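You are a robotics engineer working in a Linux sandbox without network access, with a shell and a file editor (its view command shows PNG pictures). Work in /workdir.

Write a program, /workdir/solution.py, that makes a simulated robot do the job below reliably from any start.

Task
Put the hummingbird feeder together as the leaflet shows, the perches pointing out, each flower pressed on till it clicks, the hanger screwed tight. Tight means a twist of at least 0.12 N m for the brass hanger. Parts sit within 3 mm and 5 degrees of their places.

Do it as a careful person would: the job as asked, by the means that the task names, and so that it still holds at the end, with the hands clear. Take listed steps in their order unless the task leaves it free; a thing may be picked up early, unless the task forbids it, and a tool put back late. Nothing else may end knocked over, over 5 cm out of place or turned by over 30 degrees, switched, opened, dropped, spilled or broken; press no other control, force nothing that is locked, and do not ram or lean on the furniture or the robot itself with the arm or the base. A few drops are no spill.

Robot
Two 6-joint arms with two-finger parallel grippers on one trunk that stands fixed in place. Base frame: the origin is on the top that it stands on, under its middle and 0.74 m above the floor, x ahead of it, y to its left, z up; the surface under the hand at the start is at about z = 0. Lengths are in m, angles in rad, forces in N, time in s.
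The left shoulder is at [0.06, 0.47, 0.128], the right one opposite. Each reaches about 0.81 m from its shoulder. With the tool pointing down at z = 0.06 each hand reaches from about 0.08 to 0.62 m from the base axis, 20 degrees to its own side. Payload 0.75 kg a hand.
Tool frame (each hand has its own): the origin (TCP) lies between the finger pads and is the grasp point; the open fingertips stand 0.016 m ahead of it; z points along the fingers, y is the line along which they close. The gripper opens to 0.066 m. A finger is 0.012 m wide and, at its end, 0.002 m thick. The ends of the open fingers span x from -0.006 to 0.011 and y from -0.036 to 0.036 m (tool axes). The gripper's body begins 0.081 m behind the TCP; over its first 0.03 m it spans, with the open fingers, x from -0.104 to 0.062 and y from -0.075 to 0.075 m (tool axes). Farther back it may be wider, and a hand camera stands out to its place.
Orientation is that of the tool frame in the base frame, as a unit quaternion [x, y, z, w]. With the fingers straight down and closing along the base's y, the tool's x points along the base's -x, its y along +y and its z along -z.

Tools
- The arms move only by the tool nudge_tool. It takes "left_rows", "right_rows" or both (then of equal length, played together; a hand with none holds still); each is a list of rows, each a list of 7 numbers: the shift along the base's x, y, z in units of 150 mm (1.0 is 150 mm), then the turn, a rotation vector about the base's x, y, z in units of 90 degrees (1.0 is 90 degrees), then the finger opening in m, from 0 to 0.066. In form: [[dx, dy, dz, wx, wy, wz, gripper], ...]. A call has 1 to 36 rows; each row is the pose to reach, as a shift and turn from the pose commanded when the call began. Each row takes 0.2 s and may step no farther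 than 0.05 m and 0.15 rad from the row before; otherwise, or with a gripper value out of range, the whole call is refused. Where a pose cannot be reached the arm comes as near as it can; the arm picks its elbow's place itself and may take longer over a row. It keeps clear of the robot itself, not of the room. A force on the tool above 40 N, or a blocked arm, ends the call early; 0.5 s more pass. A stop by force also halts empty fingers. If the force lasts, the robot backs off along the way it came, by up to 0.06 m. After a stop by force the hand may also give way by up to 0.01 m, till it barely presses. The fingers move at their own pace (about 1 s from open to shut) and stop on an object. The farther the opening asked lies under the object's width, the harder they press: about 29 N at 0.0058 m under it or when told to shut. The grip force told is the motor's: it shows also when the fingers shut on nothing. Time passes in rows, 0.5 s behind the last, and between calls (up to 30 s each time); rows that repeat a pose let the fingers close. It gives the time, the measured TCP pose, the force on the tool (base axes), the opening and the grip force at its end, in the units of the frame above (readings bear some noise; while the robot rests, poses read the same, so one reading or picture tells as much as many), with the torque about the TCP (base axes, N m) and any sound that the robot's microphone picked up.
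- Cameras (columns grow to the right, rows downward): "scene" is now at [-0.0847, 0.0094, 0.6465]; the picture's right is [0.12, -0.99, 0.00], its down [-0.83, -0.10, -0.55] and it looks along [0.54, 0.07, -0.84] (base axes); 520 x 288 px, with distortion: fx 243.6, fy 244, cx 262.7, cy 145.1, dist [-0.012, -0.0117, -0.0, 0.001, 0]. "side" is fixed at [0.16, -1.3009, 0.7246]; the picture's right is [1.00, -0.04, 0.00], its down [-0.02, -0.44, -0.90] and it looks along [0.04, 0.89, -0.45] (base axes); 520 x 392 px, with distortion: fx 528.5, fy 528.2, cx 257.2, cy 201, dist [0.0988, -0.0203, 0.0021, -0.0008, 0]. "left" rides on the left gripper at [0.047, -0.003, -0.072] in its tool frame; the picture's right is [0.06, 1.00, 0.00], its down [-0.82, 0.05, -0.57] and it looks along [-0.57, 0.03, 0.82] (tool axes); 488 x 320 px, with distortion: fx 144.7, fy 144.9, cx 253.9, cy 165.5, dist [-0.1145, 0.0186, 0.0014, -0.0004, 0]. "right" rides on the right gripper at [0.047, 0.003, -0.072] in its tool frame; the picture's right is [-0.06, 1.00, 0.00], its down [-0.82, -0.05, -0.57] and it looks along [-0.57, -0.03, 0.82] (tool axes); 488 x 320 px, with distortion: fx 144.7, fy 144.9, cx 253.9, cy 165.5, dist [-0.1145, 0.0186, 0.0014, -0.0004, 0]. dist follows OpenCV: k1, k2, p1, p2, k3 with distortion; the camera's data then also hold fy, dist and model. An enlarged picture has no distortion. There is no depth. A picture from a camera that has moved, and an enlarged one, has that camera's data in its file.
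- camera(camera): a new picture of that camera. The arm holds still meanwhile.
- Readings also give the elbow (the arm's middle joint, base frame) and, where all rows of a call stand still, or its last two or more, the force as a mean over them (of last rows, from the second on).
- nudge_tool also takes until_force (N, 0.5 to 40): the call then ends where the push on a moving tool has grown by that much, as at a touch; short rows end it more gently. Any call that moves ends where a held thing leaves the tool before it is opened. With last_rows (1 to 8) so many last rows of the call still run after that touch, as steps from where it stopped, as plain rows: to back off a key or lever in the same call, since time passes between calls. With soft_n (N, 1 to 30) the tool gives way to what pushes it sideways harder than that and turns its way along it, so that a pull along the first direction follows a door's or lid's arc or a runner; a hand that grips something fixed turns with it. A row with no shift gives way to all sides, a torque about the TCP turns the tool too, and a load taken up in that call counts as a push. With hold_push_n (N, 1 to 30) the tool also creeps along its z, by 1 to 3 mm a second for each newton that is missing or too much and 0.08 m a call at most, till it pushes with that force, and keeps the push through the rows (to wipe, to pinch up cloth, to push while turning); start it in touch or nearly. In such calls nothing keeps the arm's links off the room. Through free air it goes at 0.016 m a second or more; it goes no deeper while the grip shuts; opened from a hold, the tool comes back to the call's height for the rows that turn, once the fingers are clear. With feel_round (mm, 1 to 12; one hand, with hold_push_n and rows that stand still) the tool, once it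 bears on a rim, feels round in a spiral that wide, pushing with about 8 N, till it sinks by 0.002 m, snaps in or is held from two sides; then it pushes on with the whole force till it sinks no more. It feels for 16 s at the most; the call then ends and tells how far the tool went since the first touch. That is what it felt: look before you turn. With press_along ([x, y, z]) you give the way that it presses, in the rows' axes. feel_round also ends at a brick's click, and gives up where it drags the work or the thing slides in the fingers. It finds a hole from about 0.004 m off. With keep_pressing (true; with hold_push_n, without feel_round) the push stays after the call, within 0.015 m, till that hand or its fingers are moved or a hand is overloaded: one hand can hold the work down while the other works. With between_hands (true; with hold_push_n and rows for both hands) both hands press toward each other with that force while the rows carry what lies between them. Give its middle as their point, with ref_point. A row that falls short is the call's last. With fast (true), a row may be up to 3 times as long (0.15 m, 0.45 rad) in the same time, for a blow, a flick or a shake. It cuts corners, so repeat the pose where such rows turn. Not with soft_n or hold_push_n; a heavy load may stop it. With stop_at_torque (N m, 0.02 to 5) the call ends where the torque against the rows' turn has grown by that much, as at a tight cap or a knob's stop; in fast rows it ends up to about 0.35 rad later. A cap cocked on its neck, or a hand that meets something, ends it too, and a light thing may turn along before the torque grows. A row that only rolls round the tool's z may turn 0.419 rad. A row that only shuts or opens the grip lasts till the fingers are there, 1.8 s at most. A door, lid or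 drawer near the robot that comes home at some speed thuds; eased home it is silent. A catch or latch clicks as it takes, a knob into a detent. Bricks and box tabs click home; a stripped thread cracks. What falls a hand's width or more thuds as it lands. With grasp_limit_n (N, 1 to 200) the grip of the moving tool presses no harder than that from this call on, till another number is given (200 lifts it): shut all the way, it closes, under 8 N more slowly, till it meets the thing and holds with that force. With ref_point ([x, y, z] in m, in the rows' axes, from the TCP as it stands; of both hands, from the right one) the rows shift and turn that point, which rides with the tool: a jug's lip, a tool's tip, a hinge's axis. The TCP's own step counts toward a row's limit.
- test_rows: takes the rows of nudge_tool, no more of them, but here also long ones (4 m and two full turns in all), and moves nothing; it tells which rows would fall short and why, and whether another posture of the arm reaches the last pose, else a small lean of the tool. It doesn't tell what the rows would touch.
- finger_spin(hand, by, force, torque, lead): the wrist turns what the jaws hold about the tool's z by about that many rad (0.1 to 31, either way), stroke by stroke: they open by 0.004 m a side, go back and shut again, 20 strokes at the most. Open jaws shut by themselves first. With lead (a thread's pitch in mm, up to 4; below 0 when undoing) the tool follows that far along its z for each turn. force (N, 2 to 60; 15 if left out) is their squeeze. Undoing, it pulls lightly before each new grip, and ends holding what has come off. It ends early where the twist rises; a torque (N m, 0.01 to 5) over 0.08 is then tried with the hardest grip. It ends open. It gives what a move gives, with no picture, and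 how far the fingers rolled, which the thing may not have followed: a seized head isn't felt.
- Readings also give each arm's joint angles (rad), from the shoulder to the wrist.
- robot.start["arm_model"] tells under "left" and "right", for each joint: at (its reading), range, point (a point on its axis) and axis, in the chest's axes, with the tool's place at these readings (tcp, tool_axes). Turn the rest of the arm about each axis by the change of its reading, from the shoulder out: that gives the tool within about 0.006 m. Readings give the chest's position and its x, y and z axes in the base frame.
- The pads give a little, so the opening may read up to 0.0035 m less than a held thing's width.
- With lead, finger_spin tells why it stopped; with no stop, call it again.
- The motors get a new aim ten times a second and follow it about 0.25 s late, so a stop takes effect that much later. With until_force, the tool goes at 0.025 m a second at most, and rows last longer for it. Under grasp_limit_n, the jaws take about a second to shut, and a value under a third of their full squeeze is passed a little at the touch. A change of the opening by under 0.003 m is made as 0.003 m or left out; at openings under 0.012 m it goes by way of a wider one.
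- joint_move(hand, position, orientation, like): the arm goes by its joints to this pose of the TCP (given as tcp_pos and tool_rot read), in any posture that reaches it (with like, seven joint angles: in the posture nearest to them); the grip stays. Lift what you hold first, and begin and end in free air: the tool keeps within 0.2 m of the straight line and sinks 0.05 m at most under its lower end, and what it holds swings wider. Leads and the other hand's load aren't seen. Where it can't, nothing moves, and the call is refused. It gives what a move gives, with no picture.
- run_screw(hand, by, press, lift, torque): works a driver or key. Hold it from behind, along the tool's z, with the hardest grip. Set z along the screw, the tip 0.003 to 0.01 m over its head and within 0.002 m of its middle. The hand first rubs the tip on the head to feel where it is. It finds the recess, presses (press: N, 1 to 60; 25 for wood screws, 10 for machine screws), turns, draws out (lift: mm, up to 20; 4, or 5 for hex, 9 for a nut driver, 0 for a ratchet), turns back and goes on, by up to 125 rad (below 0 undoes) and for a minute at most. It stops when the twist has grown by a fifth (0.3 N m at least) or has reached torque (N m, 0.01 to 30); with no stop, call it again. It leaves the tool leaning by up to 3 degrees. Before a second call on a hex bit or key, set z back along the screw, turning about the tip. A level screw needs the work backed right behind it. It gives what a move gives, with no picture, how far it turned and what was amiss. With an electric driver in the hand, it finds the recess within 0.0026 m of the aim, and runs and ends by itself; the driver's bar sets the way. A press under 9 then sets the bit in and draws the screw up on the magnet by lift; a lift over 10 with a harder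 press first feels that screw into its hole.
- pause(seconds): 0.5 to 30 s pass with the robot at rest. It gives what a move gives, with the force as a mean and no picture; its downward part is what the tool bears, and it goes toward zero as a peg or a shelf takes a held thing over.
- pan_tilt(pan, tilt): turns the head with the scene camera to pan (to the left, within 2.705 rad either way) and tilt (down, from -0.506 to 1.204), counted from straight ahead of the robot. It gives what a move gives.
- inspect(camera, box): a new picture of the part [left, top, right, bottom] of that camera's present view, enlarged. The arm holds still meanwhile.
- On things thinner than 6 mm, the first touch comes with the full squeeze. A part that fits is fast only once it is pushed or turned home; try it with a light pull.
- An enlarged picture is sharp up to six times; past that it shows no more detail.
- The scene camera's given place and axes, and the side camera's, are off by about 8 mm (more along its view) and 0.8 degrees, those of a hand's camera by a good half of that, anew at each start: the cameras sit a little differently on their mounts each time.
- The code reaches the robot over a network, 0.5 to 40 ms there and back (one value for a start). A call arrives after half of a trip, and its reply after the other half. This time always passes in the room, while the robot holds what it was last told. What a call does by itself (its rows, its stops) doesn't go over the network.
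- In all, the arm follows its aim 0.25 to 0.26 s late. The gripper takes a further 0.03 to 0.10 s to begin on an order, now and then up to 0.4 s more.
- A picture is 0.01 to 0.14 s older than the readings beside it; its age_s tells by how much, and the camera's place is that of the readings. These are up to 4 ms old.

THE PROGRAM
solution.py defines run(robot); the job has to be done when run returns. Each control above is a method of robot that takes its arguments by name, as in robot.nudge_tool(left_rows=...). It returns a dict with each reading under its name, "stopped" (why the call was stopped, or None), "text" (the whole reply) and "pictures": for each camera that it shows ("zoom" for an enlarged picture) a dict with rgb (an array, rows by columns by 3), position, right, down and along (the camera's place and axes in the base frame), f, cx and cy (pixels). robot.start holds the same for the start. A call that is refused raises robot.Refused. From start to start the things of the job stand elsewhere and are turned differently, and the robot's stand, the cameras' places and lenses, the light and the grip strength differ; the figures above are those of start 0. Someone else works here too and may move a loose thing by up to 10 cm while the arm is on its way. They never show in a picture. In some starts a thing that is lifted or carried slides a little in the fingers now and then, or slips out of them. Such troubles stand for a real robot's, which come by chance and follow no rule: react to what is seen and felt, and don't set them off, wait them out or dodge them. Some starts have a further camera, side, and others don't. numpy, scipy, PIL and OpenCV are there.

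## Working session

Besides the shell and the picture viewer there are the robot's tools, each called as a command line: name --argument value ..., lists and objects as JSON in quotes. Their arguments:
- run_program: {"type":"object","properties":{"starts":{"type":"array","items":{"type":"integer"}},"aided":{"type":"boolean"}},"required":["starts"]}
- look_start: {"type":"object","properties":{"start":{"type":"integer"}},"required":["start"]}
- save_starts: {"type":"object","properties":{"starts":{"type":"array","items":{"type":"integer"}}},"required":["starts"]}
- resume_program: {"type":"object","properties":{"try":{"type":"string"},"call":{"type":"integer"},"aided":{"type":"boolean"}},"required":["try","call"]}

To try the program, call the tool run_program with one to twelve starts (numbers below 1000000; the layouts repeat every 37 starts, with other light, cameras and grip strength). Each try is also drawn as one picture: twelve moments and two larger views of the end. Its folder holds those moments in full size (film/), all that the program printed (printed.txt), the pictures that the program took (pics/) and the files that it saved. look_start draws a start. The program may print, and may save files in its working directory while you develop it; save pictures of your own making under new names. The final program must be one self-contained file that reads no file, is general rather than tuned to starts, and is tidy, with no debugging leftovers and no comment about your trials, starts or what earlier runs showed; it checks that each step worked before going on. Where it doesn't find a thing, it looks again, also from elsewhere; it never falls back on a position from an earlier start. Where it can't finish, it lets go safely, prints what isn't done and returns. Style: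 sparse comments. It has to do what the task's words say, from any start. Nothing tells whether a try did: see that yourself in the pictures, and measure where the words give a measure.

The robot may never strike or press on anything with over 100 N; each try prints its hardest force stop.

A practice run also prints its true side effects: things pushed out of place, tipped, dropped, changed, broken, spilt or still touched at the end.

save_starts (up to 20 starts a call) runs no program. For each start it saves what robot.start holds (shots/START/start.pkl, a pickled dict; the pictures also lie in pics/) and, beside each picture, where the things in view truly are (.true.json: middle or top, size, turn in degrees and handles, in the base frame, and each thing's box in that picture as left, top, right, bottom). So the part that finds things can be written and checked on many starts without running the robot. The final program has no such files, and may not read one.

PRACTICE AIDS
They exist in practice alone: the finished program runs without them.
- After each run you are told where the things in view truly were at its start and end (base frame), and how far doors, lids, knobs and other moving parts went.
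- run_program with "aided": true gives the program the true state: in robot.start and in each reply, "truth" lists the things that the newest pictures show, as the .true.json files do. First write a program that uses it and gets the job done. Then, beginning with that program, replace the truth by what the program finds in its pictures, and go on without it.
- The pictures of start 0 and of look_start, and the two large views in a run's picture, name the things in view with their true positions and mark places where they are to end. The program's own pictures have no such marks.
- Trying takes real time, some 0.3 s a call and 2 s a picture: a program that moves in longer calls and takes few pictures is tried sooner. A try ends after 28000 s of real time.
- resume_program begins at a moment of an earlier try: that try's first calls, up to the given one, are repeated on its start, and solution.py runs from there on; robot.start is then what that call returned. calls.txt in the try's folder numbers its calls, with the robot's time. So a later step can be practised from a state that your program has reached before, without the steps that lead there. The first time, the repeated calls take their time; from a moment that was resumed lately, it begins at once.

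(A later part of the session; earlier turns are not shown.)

```bash
cd /workdir; cat tools/dev.py scratch/exp.py tools/b.sh tools/build.py tools/dbg.py tools/lib.py tools/sub.py tools/truth.py
```

```text
import pickle, time, os, glob, io, sys, traceback
np.set_printoptions(precision=1,suppress=True,linewidth=200)
exec(open('/workdir/tools/draw.py').read())
class Spy:
    def __init__(s,robot): s.r=robot; s.start=robot.start; s.Refused=robot.Refused; s.n=0; s.t=robot.start['t']; s.last=robot.start; s.truth={}; s.tests=0
    def __getattr__(s,k):
        f=getattr(s.r,k)
        def call(**kw):
            r=f(**kw); s.n+=1
            if 't' in r: s.t=r['t']; s.last=r
            if 'truth' in r and k in('inspect','camera'): s.truth=r['truth']
            if k=='test_rows': s.tests+=1; return r
            for line in r['text'].split('\n'):
                if line.strip() and k not in('inspect','camera') and not re.match(r'(left|right)_(tcp|tool|contact|torque|finger|joint|elbow|mean)|t:|chest|head|picture|zoom|scene|truth|(left|right) joints allow',line): log('   >>',k,line[:400])
            return r
        return call
def log(*a): print('[%4d %5.0f]'%(SPY.n,SPY.t),*a,flush=True)
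class _P(pickle.Pickler):
    def persistent_id(s,o):
        if isinstance(o,Spy): return 'robot'
        if isinstance(o,Kind): return [k for k,v in globals().items() if v is o][0]
        if isinstance(o,type) and o.__name__ in globals() and globals()[o.__name__] is o and o.__module__==Spy.__module__: return o.__name__
class _U(pickle.Unpickler):
    def persistent_load(s,k): return SPY if k=='robot' else globals()[k]
def dump(name,*things):
    os.makedirs('dbg',exist_ok=True); _P(open('dbg/'+name+'.pkl','wb')).dump(things)
def checkpoint(state,name):
    os.makedirs('/workdir/scratch/ck',exist_ok=True)
    r=SPY.pause(seconds=0.5)
    _P(open('/workdir/scratch/ck/%.1f_%s.pkl'%(SPY.t,'_'.join(map(str,r['left_tcp_pos']))),'wb')).dump((state,name,SPY.n))
    log('CHECKPOINT',name,'call',SPY.n,'t',SPY.t)
def restore():
    if SPY.start['t']==0: return None,None
    key=np.r_[SPY.t/100,SPY.start['left_tcp_pos']]
    def far(f):
        v=np.array(list(map(float,os.path.basename(f)[:-4].split('_')))); v[0]/=100
        return np.linalg.norm(v-key)
    f=min(glob.glob('/workdir/scratch/ck/*.pkl'),key=far); print('restore',f,far(f))
    state,name,SPY.n=_U(open(f,'rb')).load()
    for arm in state.arms: q=arm.q; arm.note(SPY.start); arm.aim+=arm.q-q
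    return state,name
NSHOW=[0]
def show(pic,tag,*fits):
    os.makedirs('dbg',exist_ok=True); im=pic.rgb.copy()
    for model,W in fits:
        try: draw(pic,model,W,1,im)
        except Exception: pass
    NSHOW[0]+=1; Image.fromarray(im).save('dbg/%03d_%s.jpg'%(NSHOW[0],tag.replace(' ','')),quality=92); return '#%d'%NSHOW[0]
def keep(tag,*things):
    things=list(things)
    for k,p in enumerate(things):
        if isinstance(p,Picture): p=things[k]=copy.copy(p); p.smooth=None; p.tints={}
    dump('%03d_%s'%(NSHOW[0],tag.replace(' ','')),*things)
def fmt(W): return '%s tilt %.0f@%.0f yaw %.0f'%(W[:3,3],angle(W[:3,2],Z)/DEG,bearing(W[:,2])/DEG,bearing(W[:,0])/DEG)
def rel(A,B): return difference(A,B)/np.r_[1,1,1,DEG,DEG,DEG]
def ffmt(f): return 'score %.2f/%.2f share %.2f'%(f.score,f.inner,f.share)
def after(owner,name):
    def deco(g):
        f=getattr(owner,name) if owner else globals()[name]
        def h(*a,**k):
            t=time.process_time(); r=f(*a,**k); g(r,*a,**k)
            if time.process_time()-t>4 and not owner: log('   slow',name,'%.1f'%(time.process_time()-t))
            return r
        setattr(owner,name,h) if owner else globals().__setitem__(name,h)
    return deco
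def spy(robot):
    global SPY
    SPY=Spy(robot); return SPY
def truth_near(p,name):
    T=[t for t in (SPY.truth.get('things',[]) if isinstance(SPY.truth,dict) else SPY.truth) if name in t['name']]
    return min(T,key=lambda t:norm(np.array(t['centre'])*1000-p)) if T else None
@after(None,'identify')
def _(f,pic,kind,at,floors):
    log('identify',kind.name,at[:2],show(pic,'id_'+kind.name,*([(kind.model,f.W)] if f else [])),*((ffmt(f),fmt(f.W)) if f else ('NONE',))); keep('id',pic,kind,at,floors)
@after(None,'follow_part')
def _(f,pic,kind,W,spread=4):
    log('  follow',kind.name,show(pic,'fo_'+kind.name,(kind.model,f.W)),ffmt(f),rel(W,f.W)); keep('fo',pic,kind,W,spread)
@after(None,'fit_load')
def _(f,pic,load):
    d=twist(load.H,inv(pic.tool)@f.W)
    log('  held',show(pic,'held_'+load.kind.name,(f.model,f.W)),ffmt(f),'hold moved',apply(inv(pic.tool)@f.W,load.point)-apply(load.H,load.point),d[3:]/DEG); keep('held',pic,load)
@after(Job,'fit_feeder')
def _(f,job,pic,at=None):
    log('  feeder',show(pic,'feeder',(f.model,f.W)),ffmt(f),fmt(f.W) if job.basin is None or at is not None else rel(job.basin,f.W)); keep('feeder',pic,job.basin,job.placed,at)
@after(None,'sight_basin')
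def _(f,pic,basin,sure): show(pic,'cal',(f.model,f.W)); f.score<0.75 and log('  cal view',NSHOW,ffmt(f))
@after(None,'solve_offsets')
def _(r,arm,sights,guess): arm.dev=r[1]
@after(None,'calibrate')
def _(B,arm,guess): log('calibrated',arm.hand,arm.offsets/DEG,fmt(B),'misfits',arm.dev,'mount',rel(arm.told_mount,arm.mount))
@after(Job,'survey')
def _(r,job):
    os.makedirs('dbg',exist_ok=True); NSHOW[0]+=1; Image.fromarray(job.top.smooth[::-1,::-1].astype(np.uint8)).save('dbg/%03d_top.jpg'%NSHOW[0],quality=92); keep('top',*job.pics,job.seen); log('survey #%d'%NSHOW[0])
@after(Job,'choose')
def _(r,job,arm,kind,fit,aims):
    g=r[0]; T=g.tool(fit.W); log('  grasp',arm.hand,getattr(r[1],'__name__','lay'),'width',g.hold.width,'pitch %.0f tilt %.0f side %.0f skew'%(angle(g.H[:3,2],-Z)/DEG,angle(T[:3,2],-Z)/DEG,camera_side(T)/DEG),rotvec(g.skew)/DEG,'tests',SPY.tests)
@after(Job,'pick')
def _(r,job,arm,grasp,W): log('  picked gap',arm.gap,'force',arm.reply[arm.hand+'_finger_force'])
@after(Job,'vantage')
def _(V,job,arm,T): log('  vantage',(V[:3,3]-T[:3,3]),'tilt %.0f side %.0f'%(angle(T[:3,2],-Z)/DEG,camera_side(T)/DEG),'at',T[:3,3])
@after(Job,'touch_down')
def _(W,job,arm,T): log('  set down',fmt(W))
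@after(None,'basin_site')
def _(W,arms,top,seen): log('site',fmt(seen),'->',W is not None and fmt(W))
TRACK=[None]
@after(Arm,'follow')
def _(r,arm,path,free=True):
    if TRACK[0] is not None: TRACK[1].append('%s%s'%('' if free else '!',-arm.miss(TRACK[0]))+('' if free else 'F%.0f'%arm.force[2]))
def tracked(name,pos):
    f=getattr(Job,name)
    def h(job,*a):
        TRACK[:]=[a[pos],[]]
        try: r=f(job,*a); return r
        finally: log('  '+name,' '.join(TRACK[1])); TRACK[:]=[None]
    setattr(Job,name,h)
tracked('lower',1); tracked('seat',1)
def side_shot(P,r,tag,cam='side'):
    if cam in SPY.start['pictures']:
        lens=Picture(SPY.start['pictures'][cam]); pic=enlarged(SPY,cam,lens,lens.pixels(ball(np.array(P),r))); return show(pic,tag)
LIMIT=[4]
_recover=Job.recover
def recover(job):
    if job.troubles>LIMIT[0]: raise SystemExit('too many troubles')
    _recover(job)
Job.recover=recover
@after(Job,'confirm')
def _(r,job,kind):
    log('  confirm',kind.name,r,'real %.0f'%(time.time()-T0)); job.troubles+=not r
    if job.troubles>LIMIT[0]: raise SystemExit('too many troubles')
T0=time.time()
def judge():
    r=SPY.camera(camera='scene'); T=r.get('truth')
    if not T: return
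    T=T['things'] if isinstance(T,dict) else T
    b=[t for t in T if 'nectar' in t['name']][0]
    for t in T:
        d=(np.array(t['centre'])-b['centre'])*1000
        if norm(flat(d))<130: log('TRUTH',t['name'],'r %.1f at %.1f z %.0f'%(norm(flat(d)),wrap(bearing(d)-(b['yaw']+45)*DEG,np.pi/2)/DEG,t['centre'][2]*1000),t['foot_top_z'],'yaw',wrap(t['yaw']-b['yaw']-45,90),'tilt',t['tilt'])
def click(job,arm,goal,T):
    arm.move(raised(T,5),step=4,free=False)
    for z in (2,-1):
        arm.move(raised(T,z),free=False); log('   z',z,-arm.miss(T),arm.force,arm.clicks)
    for F in (6,10,14,18,22,26,30):
        if arm.clicks: break
        arm.press(F); log('   F',F,-arm.miss(T),arm.force,arm.clicks)
    arm.clicks=0
    side_shot(T[:3,3],50,'click')
Job.click=click
def run(robot):
    robot=spy(robot); job=Job(robot)
    job.prepare(); job.free_hanger(); job.use(None); checkpoint(job,"prepared")
    for kind in STEPS[:-1]:
        job.step(kind); job.use(None); checkpoint(job,kind.name); judge()
cd /workdir && python3 tools/build.py src/[a-y]_*.py tools/dev.py "$@" && python3 -m py_compile solution.py && date
import sys,glob,re
def source(files):
    return '\n\n'.join(open(f).read() for f in files)
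if __name__=='__main__':
    open('/workdir/solution.py','w').write(source(sys.argv[1:]))
import sys,glob
from PIL import Image, ImageDraw
run=sys.argv[1]; a,b=(int(v) for v in sys.argv[2].split('-')); cols=int(sys.argv[3]) if len(sys.argv)>3 else 4; scale=float(sys.argv[4]) if len(sys.argv)>4 else 0.8
fs=[f for f in sorted(glob.glob(f'/workdir/runs/{run}*/dbg/*.jpg')) if a<=int(f.split('/')[-1][:3])<=b and (len(sys.argv)<6 or sys.argv[5] in f)]
w,h=int(490*scale),int(322*scale)
M=Image.new('RGB',(w*cols,h*((len(fs)+cols-1)//cols))); d=ImageDraw.Draw(M)
for k,f in enumerate(fs):
    i=Image.open(f); s=min(w/i.width,h/i.height); M.paste(i.resize((int(i.width*s),int(i.height*s)),Image.LANCZOS),((k%cols)*w,(k//cols)*h)); d.text(((k%cols)*w+2,(k//cols)*h+2),f.split('/')[-1][:-4],fill=(255,0,255))
M.save('/workdir/scratch/a.png'); print(len(fs))
import glob,pickle,sys
for _f in sorted(glob.glob('/workdir/src/[a-y]_*.py')):
    exec(compile(open(_f).read(),_f,'exec'))
np.set_printoptions(precision=2,suppress=True,linewidth=200)
exec(open('/workdir/tools/draw.py').read())
def load(run): return pickle.load(open(glob.glob(f'/workdir/runs/{run}*/log.pkl')[0],'rb'))
def load_ck(pattern):
    class U(pickle.Unpickler):
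        def persistent_load(s,k): return None if k=='robot' else globals()[k]
    return U(open(glob.glob('/workdir/scratch/ck/'+pattern+'*')[0],'rb')).load()[0]
class _U(pickle.Unpickler):
    def persistent_load(s,k): return None if k=='robot' else globals()[k]
def ld(run,n):
    things=_U(open(glob.glob(f'/workdir/runs/{run}*/dbg/{n:03d}_*.pkl')[0],'rb')).load()
    for p in things:
        if isinstance(p,Picture): p.smooth=cv2.GaussianBlur(p.rgb.astype(np.float32),(0,0),0.7)
    return things
def sub(p,a,b):
    p='/workdir/'+p if '/' in p else __import__('glob').glob('/workdir/src/'+p+'_*.py')[0]
    s=open(p).read(); assert s.count(a)==1,(p,a,s.count(a)); open(p,'w').write(s.replace(a,b))
import json,glob
def things(s):
    out=[]
    for f in glob.glob(f'/workdir/shots/{s}/pics/*.true.json'):
        for t in json.load(open(f))['things']:
            if not any(o['name']==t['name'] and o['centre']==t['centre'] for o in out): out.append(t)
    return sorted(out,key=lambda t:t['name'])
if __name__=='__main__':
    for s in range(20):
        T=things(s)
        print(s,len(glob.glob(f'/workdir/shots/{s}/pics/*.true.json')),end=': ')
        for t in T:
            c=t['centre']
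            print(f"{t['name'].split()[-1][:4]}({c[0]*1000:.0f},{c[1]*1000:.0f},{c[2]*1000:.0f}|{t['yaw']:.0f},{t['tilt']})",end=' ')
        print()
    S={}
    for s in range(20):
        for t in things(s): S.setdefault(t['name'],set()).add(tuple(t['size']))
    print(S)
```

```bash
cd /workdir; cut -c1-260 runs/023_start0/printed.txt
```

```text
[   9     7]   feeder #1 score 1.00/0.65 share 1.00 [199.5  66.6   1.4] tilt 0@30 yaw 4
[   9     7] survey #2
[  29    34] calibrated left [ 0.1  0.1  0.5 -0.7  0.1  1.9] [199.7  67.3   0. ] tilt 0@0 yaw 4 misfits [0.9 2.3 1.2 1.1 1.  1.5 1.9] mount [-0.2  2.3  4.3  0.1  0.2  0.2]
[  29    34] site [199.5  66.6   1.4] tilt 0@30 yaw 4 -> [240.  50.   0.] tilt 0@0 yaw -33
[  31    38]   feeder #10 score 1.00/0.63 share 1.00 [ 0.3  0.3 -0.1 -0.1  0.2  0.1]
[  31    38]   grasp left <lambda> width 16 pitch 0 tilt 0 side 104 skew [0. 0. 0.] tests 0
[  40    47]   picked gap 15.100000000000001 force 28.9
[  47    55]   set down [241.   48.7  -0.4] tilt 0@117 yaw -33
[  68    86] calibrated right [ 1.7  0.7 -0.1 -4.4 -1.2  4. ] [243.1  47.4  -0.4] tilt 0@117 yaw -32 misfits [1.9 3.5 5.3 4.4 2.7 3.6 3.3] mount [ 1.5  2.9 -2.4 -0.1  0.   0.2]
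[  74    90]   feeder #18 score 0.99/0.66 share 1.00 [241.5  48.4   1. ] tilt 0@-30 yaw -33
[  74    90] survey #19
[  76    94] identify hanger [296. 337.] #20 score 0.72/0.98 share 1.00 [298.8 330.8  25.5] tilt 88@163 yaw -107
[  76    94]   grasp left lay width 24 pitch 60 tilt 28 side 163 skew [0. 0. 0.] tests 0
[  78    97]   follow hanger #21 score 0.73/0.66 share 1.00 [ 0.4 -1.7  1.  -0.1  0.5  1.2]
[  85   104]   picked gap 23.599999999999998 force 28.7
[  86   104]   held #22 score 0.90/0.94 share 0.95 hold moved [-1.1 -0.2  2.9] [ 2.6 -8.1 -2.3]
[  94   114]   set down [419.6 441.3  11.2] tilt 94@-179 yaw -88
[  96   117] CHECKPOINT prepared call 96 t 117.2
[ 101   117]   feeder #23 score 0.99/0.67 share 1.00 [241.5  48.5   1.1] tilt 0@-51 yaw -33
[ 101   117] survey #24
[ 103   121] identify perch [184.7 285.7] #25 score 0.95/0.84 share 1.00 [183.7 289.1   7.8] tilt 1@-108 yaw -80
[ 103   121]   grasp left goal_for width 14.7 pitch 0 tilt 1 side 100 skew [0. 0. 0.] tests 0
[ 105   124]   follow perch #26 score 0.01/0.04 share 0.90 [ 1.4  9.   3.9  1.1 -2.5 -1.9]
Trying again: the perch is not where it was
[ 113   130]   feeder #27 score 0.99/0.66 share 1.00 [241.5  48.4   1. ] tilt 0@-53 yaw -33
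[ 113   130] survey #28
[ 115   134] identify perch [153.2 380.2] #29 score 0.97/0.91 share 1.00 [152.5 379.8   6.9] tilt 12@95 yaw -83
[ 117   136]   grasp left goal_for width 14.7 pitch 48 tilt 36 side 97 skew [0. 0. 0.] tests 1
[ 120   139]   follow perch #30 score 0.95/0.88 share 0.86 [ 1.5  0.9 -4.3 -0.3 -3.8 -1.3]
[ 129   147]   picked gap 13.899999999999999 force 29.1
[ 129   147]   vantage [-42.3  26.7  45. ] tilt 48 side -32 at [161.6  99.1  24.8]
[ 132   152]   held #31 score 0.95/0.91 share 0.49 hold moved [-1.   0.1  0.6] [-0.5  0.9 -0.1]
[ 133   152]   feeder #32 score 0.96/0.50 share 0.89 [-2.3 -0.5  0.4 -0.   0.4 -0.9]
[ 141   161]   lower [ 0.6  0.7 17.1] [ 1.5  0.3 18.4] [-1.  -1.1 17. ] [ 0.6  0.2 18. ] [ 0.3  0.9 18.6] ![-1.  -0.  12.9]F2 ![-0.9  0.3  9.3]F2
[ 143   163]   seat ![-0.8 -0.   1.5]F3 ![-0.7 -0.1  0.3]F8
[ 147   169]   feeder #33 score 0.98/0.74 share 0.46 [ 0.6 -0.1 -0.2 -0.3 -0.2  0.3]
[ 147   169]   follow perch #34 score 0.96/0.93 share 0.94 [ 0.1 -0.  -0.1  0.2  3.9 -0.2]
[ 147   169]   confirm perch True real 190
[ 150   175] identify perch [268.7 230.2] #35 score 0.96/0.88 share 1.00 [267.8 231.5   8.6] tilt 3@178 yaw 91
[ 150   175]   grasp left goal_for width 14.7 pitch 0 tilt 3 side -89 skew [0. 0. 0.] tests 3
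[ 152   182]   follow perch #36 score 0.99/0.83 share 0.85 [ 0.   1.4  1.2  3.8  0.7 -1. ]
[ 156   187]   picked gap 14.3 force 29.4
[ 156   187]   vantage [13.6 21.  45. ] tilt 1 side 237 at [288.2 120.7  26.8]
[ 158   189]   held #37 score 0.93/0.80 share 0.62 hold moved [-0.6  0.   1.1] [ 0.6 -1.2 -0.2]
[ 159   189]   feeder #38 score 0.97/0.62 share 0.34 [-0.7  0.8 -0.2 -0.  -0.1 -0.1]
[ 167   197]   lower [-0.9 -0.4 16.9] [ 1.4  1.3 16.8] [ 1.6  0.  16.7] [-0.6  0.8 16.7] [-0.4 -0.3 16.3] ![-1.1  0.5 13.1]F2 ![-0.3  0.5  8.8]F2
[ 169   199]   seat ![-0.2  0.7  2.9]F2 ![-0.   0.9  0.4]F11
[ 173   202]   feeder #39 score 0.92/0.74 share 0.46 [-0.1  0.2 -0.   0.3  0.   0.1]
[ 173   202]   follow perch #40 score 0.98/0.86 share 1.00 [0.6 0.2 0.2 1.1 0.7 0.3]
[ 173   202]   confirm perch True real 223
[ 175   207] identify perch [208.7 362.2] #41 score 0.89/0.84 share 1.00 [205.3 362.7   7.9] tilt 0@-91 yaw 8
[ 177   209]   grasp left goal_for width 14.7 pitch 0 tilt 0 side 188 skew [0. 0. 0.] tests 4
[ 179   212]   follow perch #42 score 0.84/0.91 share 0.86 [-2.1  0.8  3.  -0.3  0.9 -0.1]
[ 186   219]   picked gap 13.899999999999999 force 28.9
[ 186   219]   vantage [ 21.  -13.6  45. ] tilt 0 side 147 at [312.6   3.2  28.8]
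[ 188   223]   held #43 score 1.00/0.84 share 0.47 hold moved [-1.  -0.   1.9] [-0.4 -1.4 -0.4]
[ 189   223]   feeder #44 score 0.96/0.59 share 0.29 [ 0.7  0.5  0.3  0.3  0.5 -0.1]
[ 197   231]   lower [-1.3 -0.8 19.2] [-1.3 -0.2 16.9] [-0.8 -0.3 20.1] [ 0.9 -1.6 20.4] [ 0.4  0.  18. ] ![-1.  -0.2 15.3]F1 ![ 0.1 -0.2 11.1]F1
[ 200   235]   seat ![-0.2 -0.   5. ]F2 ![ 0.3 -0.9  3.7]F1 ![-0.6  1.1  0.6]F11
[ 204   238]   feeder #45 score 0.93/0.71 share 0.36 [-0.7  0.2  0.1 -0.3 -0.1  0.4]
[ 204   238]   follow perch #46 score 0.97/0.95 share 1.00 [ 0.1  0.4  0.1 -0.   4.5 -0.2]
[ 204   238]   confirm perch True real 264
[ 206   241] identify perch [214.7 237.7] #47 score 0.92/0.87 share 1.00 [214.3 240.1   7.8] tilt 1@-57 yaw -83
[ 206   241]   grasp left goal_for width 14.7 pitch 0 tilt 1 side 97 skew [0. 0. 0.] tests 4
[ 208   244]   follow perch #48 score 0.98/0.84 share 0.90 [-0.3 -0.5  1.5  0.9 -0.3 -0.2]
[ 212   249]   picked gap 14.3 force 28.9
[ 212   249]   vantage [-13.5 -21.1  45. ] tilt 0 side 57 at [195.7 -21.6  29.4]
[ 214   253]   held #49 score 0.88/0.81 share 0.56 hold moved [-0.7  0.1  1.1] [ 0.8  3.4 -0.6]
[ 215   253]   feeder #50 score 0.97/0.59 share 0.24 [ 0.3 -0.8  0.   0.2  0.4 -0.1]
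[ 220   258]   lower [-0.1 -0.4 21.3] [ 0.1 -0.2 17.4] ![ 0.8 -0.1 14. ]F2 ![-0.9  0.3 10.9]F2
[ 222   261]   seat ![-0.3  0.4  3.4]F3 ![-0.4  0.4  0.6]F8
[ 226   264]   feeder #51 score 0.91/0.71 share 0.39 [ 0.3  0.8  0.5 -0.1 -1.1  0.1]
[ 226   264]   follow perch #52 score 0.93/0.95 share 1.00 [ 0.3  0.1  0.5 -0.1  3.1  0.5]
[ 226   264]   confirm perch True real 297
[ 228   270] CHECKPOINT perch call 228 t 270.0
[ 229   270] TRUTH nectar basin r 0.0 at 33.0 z 47 [0.0, 0.094] yaw -45.0 tilt 0
[ 229   270] TRUTH feeder perch r 96.3 at 0.3 z 16 [0.006, 0.025] yaw 1.0 tilt 5
[ 229   270] TRUTH feeder perch r 97.1 at 0.6 z 16 [0.006, 0.025] yaw 0.0 tilt 5
[ 229   270] TRUTH feeder perch r 95.7 at 0.8 z 16 [0.007, 0.025] yaw 0.0 tilt 3
[ 229   270] TRUTH feeder perch r 95.7 at 0.8 z 16 [0.006, 0.025] yaw 0.0 tilt 5
[ 234   270]   feeder #53 score 0.96/0.71 share 1.00 [240.7  49.5   1.3] tilt 0@-31 yaw -32
[ 234   270] survey #54
[ 236   274] identify gasket [390.4 264.9] #55 score 0.90/0.94 share 1.00 [389.7 265.3   9.1] tilt 1@-11 yaw 0
[ 236   274]   grasp left goal_for width 7.3 pitch 0 tilt 1 side 154 skew [0. 0. 0.] tests 4
[ 238   276]   follow gasket #56 score 0.93/0.85 share 0.74 [ 0.4 -0.2  0.1  0.  -0.9 -1.5]
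[ 243   282]   picked gap 6.3 force 29.5
[ 243   282]   vantage [ 0.  0. 86.] tilt 1 side 33 at [204.4 104.8  39.9]
[ 245   288]   held #57 score 0.95/0.93 share 0.60 hold moved [0.5 0.  0.7] [ 2.5 -0.3 -1.6]
[ 246   288]   feeder #58 score 0.96/0.68 share 0.60 [-1.  -0.3 -0.9 -0.3  0.7 -0.1]
[ 265   305]   lower [-0.5  2.8 13.5] [-1.1  1.8 10.6] [-0.5 -0.  11.3] [ 1.5  0.5 11.5] [-0.4 -0.5 11.3] ![-0.6  0.1  6.3]F0 ![-0.7 -0.1  5.9]F8 ![ 0.1 -0.1 12.4]F-4 [-0.9 -1.  12.6] [-0.8 -0.5 11.5] [ 0.1  0.8 12.5] [ 0.4 -0.  13.1] [ 0.1 -1.  12.5] ![-0.2 -
[ 266   307]   vantage [ 0.  0. 86.] tilt 3 side 31 at [203.3 105.3  40.1]
[ 268   308]   held #59 score 0.98/0.90 share 0.59 hold moved [-0.  -0.  -0.2] [-0.2  0.   0.1]
[ 269   308]   feeder #60 score 0.90/0.66 share 0.62 [-0.2  0.  -0.1 -0.1  0.2 -0.1]
[ 287   325]   lower [-1.8  1.5 13.2] [-0.7  0.9 10.5] [ 1.1 -0.5 12.4] [ 1.5  0.7 12.6] [ 1.6 -0.4 12.3] ![1.5 0.1 7. ]F2 ![1.2 0.1 5.9]F14 ![-0.   1.9  8.6]F-4 [-0.1  1.5  9.3] [ 0.6  0.2 12. ] [-0.2 -0.6 12. ] [-1.  -0.8 12.2] [-1.8  0.7 10.6] ![-0.7 -0.4  
[ 288   327]   vantage [ 0.  0. 86.] tilt 2 side 31 at [203.4 105.4  40.1]
[ 290   328]   held #61 score 0.96/0.86 share 0.58 hold moved [ 0.1  0.1 -0.1] [-1.   0.8 -0.2]
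[ 291   328]   feeder #62 score 0.90/0.66 share 0.62 [-0.1 -0.2  0.1  0.1  0.   0.1]
[ 299   337]   lower [-0.4  1.8 12.8] [ 0.2  1.2 11.7] [-1.2 -0.1 12. ] [-0.1 -0.9 12. ] [-0.4  1.5 11.1] ![-0.9  0.4  6.1]F4 ![-0.3  0.5  1.6]F3
[ 301   338]   seat ![-0.   0.5  1.5]F3 ![-0.1  0.3 -0.3]F11
[ 305   343]   feeder #63 score 0.93/0.57 share 0.59 [ 1.4  0.1 -1.4 -0.1 -0.2  0. ]
[ 305   343]   follow gasket #64 score 1.00/0.85 share 0.97 [-0.3 -0.1  2.6  0.2  1.5 -0.1]
[ 305   343]   confirm gasket True real 418
[ 307   350] CHECKPOINT gasket call 307 t 349.5
[ 308   350] TRUTH nectar basin r 0.0 at 33.0 z 47 [0.0, 0.094] yaw -45.0 tilt 0
[ 308   350] TRUTH feeder perch r 96.3 at 0.3 z 16 [0.006, 0.025] yaw 0.0 tilt 5
[ 308   350] TRUTH feeder perch r 97.1 at 0.6 z 16 [0.006, 0.025] yaw 0.0 tilt 5
[ 308   350] TRUTH feeder perch r 95.7 at 0.8 z 16 [0.006, 0.025] yaw 0.0 tilt 5
[ 308   350] TRUTH feeder perch r 95.7 at 0.8 z 16 [0.006, 0.025] yaw 0.0 tilt 5
[ 308   350] TRUTH basin gasket r 1.0 at 33.0 z 27 [0.022, 0.033] yaw 3.0 tilt 0
[ 313   350]   feeder #65 score 0.81/0.58 share 1.00 [241.2  49.6  -0.2] tilt 0@-7 yaw -33
[ 313   350] survey #66
[ 315   354] identify cover [ 399.1 -267.9] #67 score 1.00/0.98 share 0.99 [ 396.2 -262.6    7.6] tilt 1@9 yaw -40
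[ 315   354]   grasp right goal_for width 32 pitch 0 tilt 1 side 204 skew [0. 0. 0.] tests 4
[ 317   356]   follow cover #68 score 1.00/0.96 share 0.80 [ 0.2  0.3 -0.8  0.1  0.   0.1]
[ 324   364]   picked gap 30.599999999999998 force 29.0
[ 324   364]   vantage [  97.  -163.4   82. ] tilt 1 side 211 at [242.2  49.8  52.6]
[ 326   366]   held #69 score 0.98/0.83 share 0.70 hold moved [ 0.2 -0.1  0.1] [ 0.1 -0.  -0.1]
[ 327   366]   feeder #70 score 0.82/0.61 share 0.33 [ 1.8 -1.   1.7  0.4 -0.4  0.8]
[ 343   384]   lower [ 0.8 -0.6 16.6] [ 1.1 -0.4 16.2] [ 0.9 -0.4 16.3] [ 0.6 -0.9 16.4] [ 0.7 -1.  17.1] ![ 0.8 -0.1 16.1]F0 ![ 0.4  0.3 16. ]F12 ![ 0.5 -0.4 16.5]F-1 [ 0.7 -0.2 16.6] [-0.1 -0.3 16.8] ![ 0.4  0.3 16. ]F2 ![ 0.1  0.3 15.9]F12 ![-0.5 -0.2 16.9]
[ 344   385]   vantage [  99.1 -162.1   82. ] tilt 0 side 211 at [242.9  48.   54.4]
[ 346   388]   held #71 score 0.99/0.84 share 0.70 hold moved [-0.5 -0.   3.5] [-0.2  0.3 -2.8]
[ 347   388]   feeder #72 score 0.84/0.62 share 0.40 [ 0.5 -0.2 -0.6  0.1  0.1  0.1]
[ 357   399]   lower [-1.4 -4.  24.7] [ 0.1 -1.7 12.9] [-0.3 -1.4 14.5] [ 0.5 -0.3 16.5] [ 0.4  0.1 16.8] ![-0.2  0.4 12.3]F-1 ![-0.3  0.1  7.8]F-1
[ 359   401]   seat ![-1.4 -0.5  1. ]F3 ![-1.   0.1  0.6]F2
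[ 363   405]   feeder #73 score 0.95/0.74 share 0.63 [-0.1  0.2 -1.4 -0.3  0.3 -0.2]
[ 363   405]   follow cover #74 score 0.95/0.86 share 1.00 [-0.8 -0.3  2.1  0.7  0.3  0.7]
[ 363   405]   confirm cover True real 525
[ 365   411] CHECKPOINT cover call 365 t 410.8
[ 366   411] TRUTH nectar basin r 0.0 at 32.0 z 47 [0.0, 0.094] yaw -45.0 tilt 0
[ 366   411] TRUTH feeder perch r 96.6 at 0.1 z 16 [0.006, 0.025] yaw 0.0 tilt 5
[ 366   411] TRUTH feeder perch r 96.3 at -0.7 z 16 [0.006, 0.025] yaw 0.0 tilt 5
[ 366   411] TRUTH feeder perch r 96.3 at -0.7 z 16 [0.006, 0.025] yaw 0.0 tilt 5
[ 366   411] TRUTH feeder perch r 96.6 at 0.1 z 16 [0.007, 0.025] yaw 0.0 tilt 3
[ 366   411] TRUTH basin gasket r 1.4 at -13.0 z 27 [0.022, 0.033] yaw 6.0 tilt 0
[ 366   411] TRUTH feeder cover r 0.0 at 32.0 z 44 [0.027, 0.061] yaw -45.0 tilt 0
[ 371   411]   feeder #75 score 0.94/0.74 share 1.00 [240.1  48.6   1.7] tilt 1@42 yaw -33
[ 371   411] survey #76
[ 373   415] identify bee guard [ 288.7 -295.8] #77 score 0.88/0.92 share 1.00 [ 286.4 -297.6    8.8] tilt 1@-178 yaw 0
[ 373   415]   grasp right goal_for width 14.9 pitch 0 tilt 1 side 212 skew [0. 0. 0.] tests 4
[ 375   417]   follow bee guard #78 score 0.76/0.94 share 1.00 [-1.   0.1  0.8  0.2  0.9  0. ]
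[ 381   423]   picked gap 13.6 force 29.4
[ 381   423]   vantage [ 0.  0. 45.] tilt 0 side 165 at [284.7  22.5  59.6]
[ 383   426]   held #79 score 0.70/0.77 share 0.38 hold moved [-0.5  0.1  0.4] [-0.4  0.3  0.6]
[ 384   426]   feeder #80 score 0.85/0.76 share 0.58 [-0.  -0.8  0.5  0.3 -0.1  0.1]
[ 392   433]   lower [-0.5 -3.1 19.5] [ 0.6 -3.  17.8] [ 0.4 -0.9 19. ] [ 1.  -0.  19.9] [ 1.3 -0.5 17.9] ![ 0.1 -0.4 11.5]F3 ![-0.1  0.3  9.8]F2
[ 394   436]   seat ![-0.6 -0.6  2.6]F2 ![ 0.6  0.2 -0.2]F3
[ 398   440]   feeder #81 score 0.92/0.67 share 0.43 [-0.5  0.3  1.1  0.2  0.4 -0.2]
[ 398   440]   follow bee guard #82 score 0.94/0.96 share 0.63 [ 2.   1.2 -2.9  0.9 -2.5  0.2]
[ 398   440]   confirm bee guard True real 577
[ 400   443] identify bee guard [411.7 -81.3] #83 score 0.71/0.74 share 1.00 [411.5 -72.6   7.5] tilt 35@-97 yaw -91
[ 400   443]   grasp right goal_for width 14.9 pitch 0 tilt 35 side 70 skew [0. 0. 0.] tests 4
[ 403   450]   follow bee guard #84 score 0.87/0.54 share 1.00 [  9.4  -3.8  -6.   -4.5 -18.1   0.2]
[ 410   457]   picked gap 13.4 force 29.0
[ 410   457]   vantage [ 0.  0. 45.] tilt 0 side 38 at [216.8   6.5  61.7]
[ 414   469]   held #85 score 0.64/0.85 share 0.62 hold moved [ 0.   0.  -2.9] [ -1.9 -16.    0.3]
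[ 415   469]   feeder #86 score 0.85/0.79 share 0.58 [-2.  -0.9  0.6  0.2  0.   0.2]
[ 415   469]   vantage [-19.6 -15.6  45. ] tilt 16 side 38 at [212.9   4.8  58.3]
[ 417   472]   held #87 score 0.92/0.68 share 0.77 hold moved [-0.4 -0.1 -0. ] [ 0.3 -7.5  7.3]
[ 418   472]   feeder #88 score 0.87/0.79 share 0.63 [-0.2  0.1  0.5 -0.1 -0.   0. ]
[ 418   472]   vantage [-17.6 -17.8  45. ] tilt 24 side 45 at [212.6   4.4  58.4]
[ 420   473]   held #89 score 0.92/0.80 share 0.76 hold moved [-0.   0.1  0.2] [-1.6  0.1  5. ]
[ 421   473]   feeder #90 score 0.88/0.80 share 0.74 [-0.3 -0.1 -0.4 -0.   0.  -0.1]
[ 438   489]   lower [-1.6 -1.  18.7] [ 0.2 -0.  16.8] [ 0.2  0.4 21.3] [ 0.3  0.1 20.9] [ 0.5  0.3 19.2] ![ 0.6  0.3 15.8]F9 ![ 1.1  1.1 15.9]F10 ![ 0.2 -0.4 18.2]F-3 [ 0.5  1.3 21.1] [ 0.2 -0.4 19.5] [-0.8 -1.  16.1] [ 1.1  1.  19.1] [ 1.1  1.3 20.4] ![ 0.7 
[ 439   490]   vantage [-15.9 -19.3  45. ] tilt 23 side 50 at [212.5   4.4  58.3]
[ 441   491]   held #91 score 0.93/0.84 share 0.76 hold moved [-0.2 -0.   0.5] [ 0.4  0.2 -0.1]
[ 442   491]   feeder #92 score 0.83/0.81 share 0.78 [ 0.4 -0.2  0.1  0.1  0.1  0.1]
[ 458   506]   lower [ 1.2  0.9 17.3] [ 0.8  1.2 21.7] [-0.5  0.2 18.5] [-0.4 -0.1 16.4] [-0.   0.9 16.6] ![ 1.5  3.5 17.1]F10 ![ 2.1  4.5 17. ]F12 ![ 1.9  1.1 18.7]F-4 [ 0.6 -0.8 19.6] [-0.4 -1.4 16.5] [-0.2 -1.4 19.4] [-0.7 -0.4 20.1] [-0.7 -0.2 17.7] ![-0.1
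[ 460   508]   seat ![0.  0.4 1.5]F4 ![0.2 0.7 1.5]F9
[ 464   512]   feeder #93 score 0.88/0.76 share 0.49 [ 0.4  0.6  0.5  0.3 -0.1  0.2]
[ 464   512]   follow bee guard #94 score 1.00/0.88 share 0.69 [ 0.5 -0.4 -2.2 -0.1 -1.  -0. ]
[ 464   512]   confirm bee guard True real 713
[ 467   519] identify bee guard [350.2 -91.8] #95 score 0.89/0.84 share 1.00 [350.1 -88.9  -4.2] tilt 5@-100 yaw -1
[ 467   519]   grasp right goal_for width 14.9 pitch 0 tilt 5 side 215 skew [0. 0. 0.] tests 4
[ 469   522]   follow bee guard #96 score 0.55/0.52 share 1.00 [ 4.3  4.3  1.6  9.9 -0.6 -2. ]
[ 475   528]   picked gap 11.1 force 28.9
[ 475   528]   vantage [ 0.  0. 45.] tilt 1 side -39 at [199.5  72.7  62.6]
[ 476   533]    >> nudge_tool right hand out of reach, approached as far as the arm can: row 19 (row 19: the arm is stretched; short by 0.007 m and 0.052 rad)
Trying again: the right arm was stopped: it fell short
[ 487   547]   set down [ 361.8 -251.8   -2.9] tilt 0@-114 yaw 3
[ 489   548] identify bee guard [ 357.5 -256.2] #97 score 0.93/0.93 share 1.00 [ 358.5 -255.5    6.6] tilt 8@-147 yaw -0
[ 489   548]   grasp right goal_for width 14.9 pitch 0 tilt 8 side 213 skew [0. 0. 0.] tests 4
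[ 491   551]   follow bee guard #98 score 0.73/0.94 share 1.00 [-3.4 -1.5  3.3 -4.1  6.7 -0.5]
[ 498   558]   picked gap 13.4 force 29.5
[ 498   558]   vantage [ 0.  0. 45.] tilt 1 side -43 at [199.8  72.6  61.6]
[ 500   563]   held #99 score 0.83/0.79 share 0.39 hold moved [-0.1  0.   0.2] [ 0.5  0.3 -0.9]
[ 501   563]   feeder #100 score 0.85/0.81 share 0.57 [-0.3  1.  -1.3 -0.4 -0.4 -0.2]
[ 509   570]   lower [ 2.3 -0.6 15.3] [ 0.8 -0.2 17.3] [-0.5 -0.9 19.7] [-1.3 -0.4 20.7] [-1.  -1.  15.9] ![ 0.4 -0.9 10.2]F1 ![ 0.5 -1.4  5.1]F2
[ 511   572]   seat ![-0.4 -1.6  0.2]F6 ![ 0.  -0.2  0.2]F8
[ 515   575]   feeder #101 score 0.87/0.74 share 0.49 [-0.1 -0.2  1.9 -0.1 -0.7  0.1]
[ 515   575]   follow bee guard #102 score 0.95/0.87 share 0.62 [ 1.1  0.3 -3.1  2.  -1.6  0.1]
No bee guard sits well on the seat.
[ 515   575]   confirm bee guard False real 817
[ 518   584] identify bee guard [205.9  65.6] #103 score 0.80/0.87 share 1.00 [201.9  73.5  28.1] tilt 2@89 yaw -0
[ 518   584]   grasp left goal_for width 14.9 pitch 0 tilt 2 side 104 skew [0. 0. 0.] tests 4
[ 520   587]   follow bee guard #104 score 0.71/0.91 share 1.00 [-0.6  0.9  1.9  0.9  0.1 -0.2]
[ 526   593]   picked gap 13.6 force 28.8
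[ 526   593]   vantage [ 0.  0. 45.] tilt 1 side -17 at [197.5  74.   63. ]
[ 528   598]   held #105 score 0.72/0.70 share 0.48 hold moved [-0.9  0.1 -0.3] [0.1 0.3 0.1]
[ 529   598]   feeder #106 score 0.83/0.79 share 0.54 [-1.1  1.1 -0.2  0.  -0.1 -1.2]
[ 536   605]   lower [-0.7  0.  20. ] [-0.5  1.2 18.8] [-0.2  0.8 18.8] [-0.2 -0.4 19.1] ![ 0.2 -0.2 12.8]F3 ![-0.2 -0.3 10.2]F2
[ 538   608]   seat ![-0.3  0.5  1.4]F3 ![-0.  -0.2 -0.2]F9
[ 542   611]   feeder #107 score 0.92/0.69 share 0.44 [ 0.4  0.1  1.1 -0.1 -0.5  0. ]
[ 542   611]   follow bee guard #108 score 0.00/0.00 share 0.00 [0. 0. 0. 0. 0. 0.]
No bee guard sits well on the seat.
[ 542   611]   confirm bee guard False real 864
[ 544   616] identify bee guard [206.   66.5] #109 score 0.89/0.77 share 1.00 [203.3  73.4  27.5] tilt 2@94 yaw 0
[ 544   616]   grasp left goal_for width 14.9 pitch 0 tilt 2 side 109 skew [0. 0. 0.] tests 4
[ 546   619]   follow bee guard #110 score 0.73/0.92 share 1.00 [-0.7  1.2  2.7  0.7  0.2 -0.1]
[ 553   626]   picked gap 13.299999999999999 force 28.4
[ 553   626]   vantage [ 0.  0. 45.] tilt 1 side -14 at [198.9  76.   62.5]
[ 555   631]   held #111 score 0.79/0.67 share 0.39 hold moved [-0.4  0.1 -0.2] [-0.1  0.3 -0. ]
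[ 556   631]   feeder #112 score 0.83/0.78 share 0.50 [-0.2  0.5 -1.1  0.1  0.8 -0.3]
[ 563   638]   lower [-0.3  0.7 16.9] [ 0.5 -1.1 20.1] [-0.5  0.6 19.7] [-0.3 -0.  19.4] ![-0.5  0.9 13. ]F2 ![-0.7  0.3  9. ]F-1
[ 565   640]   seat ![-0.5  0.4  1.4]F4 ![-0.3  0.1 -0.6]F5
[ 569   644]   feeder #113 score 0.93/0.68 share 0.46 [ 0.4  0.1  0.9  0.1 -0.7 -0. ]
[ 569   644]   follow bee guard #114 score 0.96/0.80 share 0.63 [-0.6 -0.8 -3.4 -2.1  0.1 -0.2]
No bee guard sits well on the seat.
[ 569   644]   confirm bee guard False real 907
too many troubles
```

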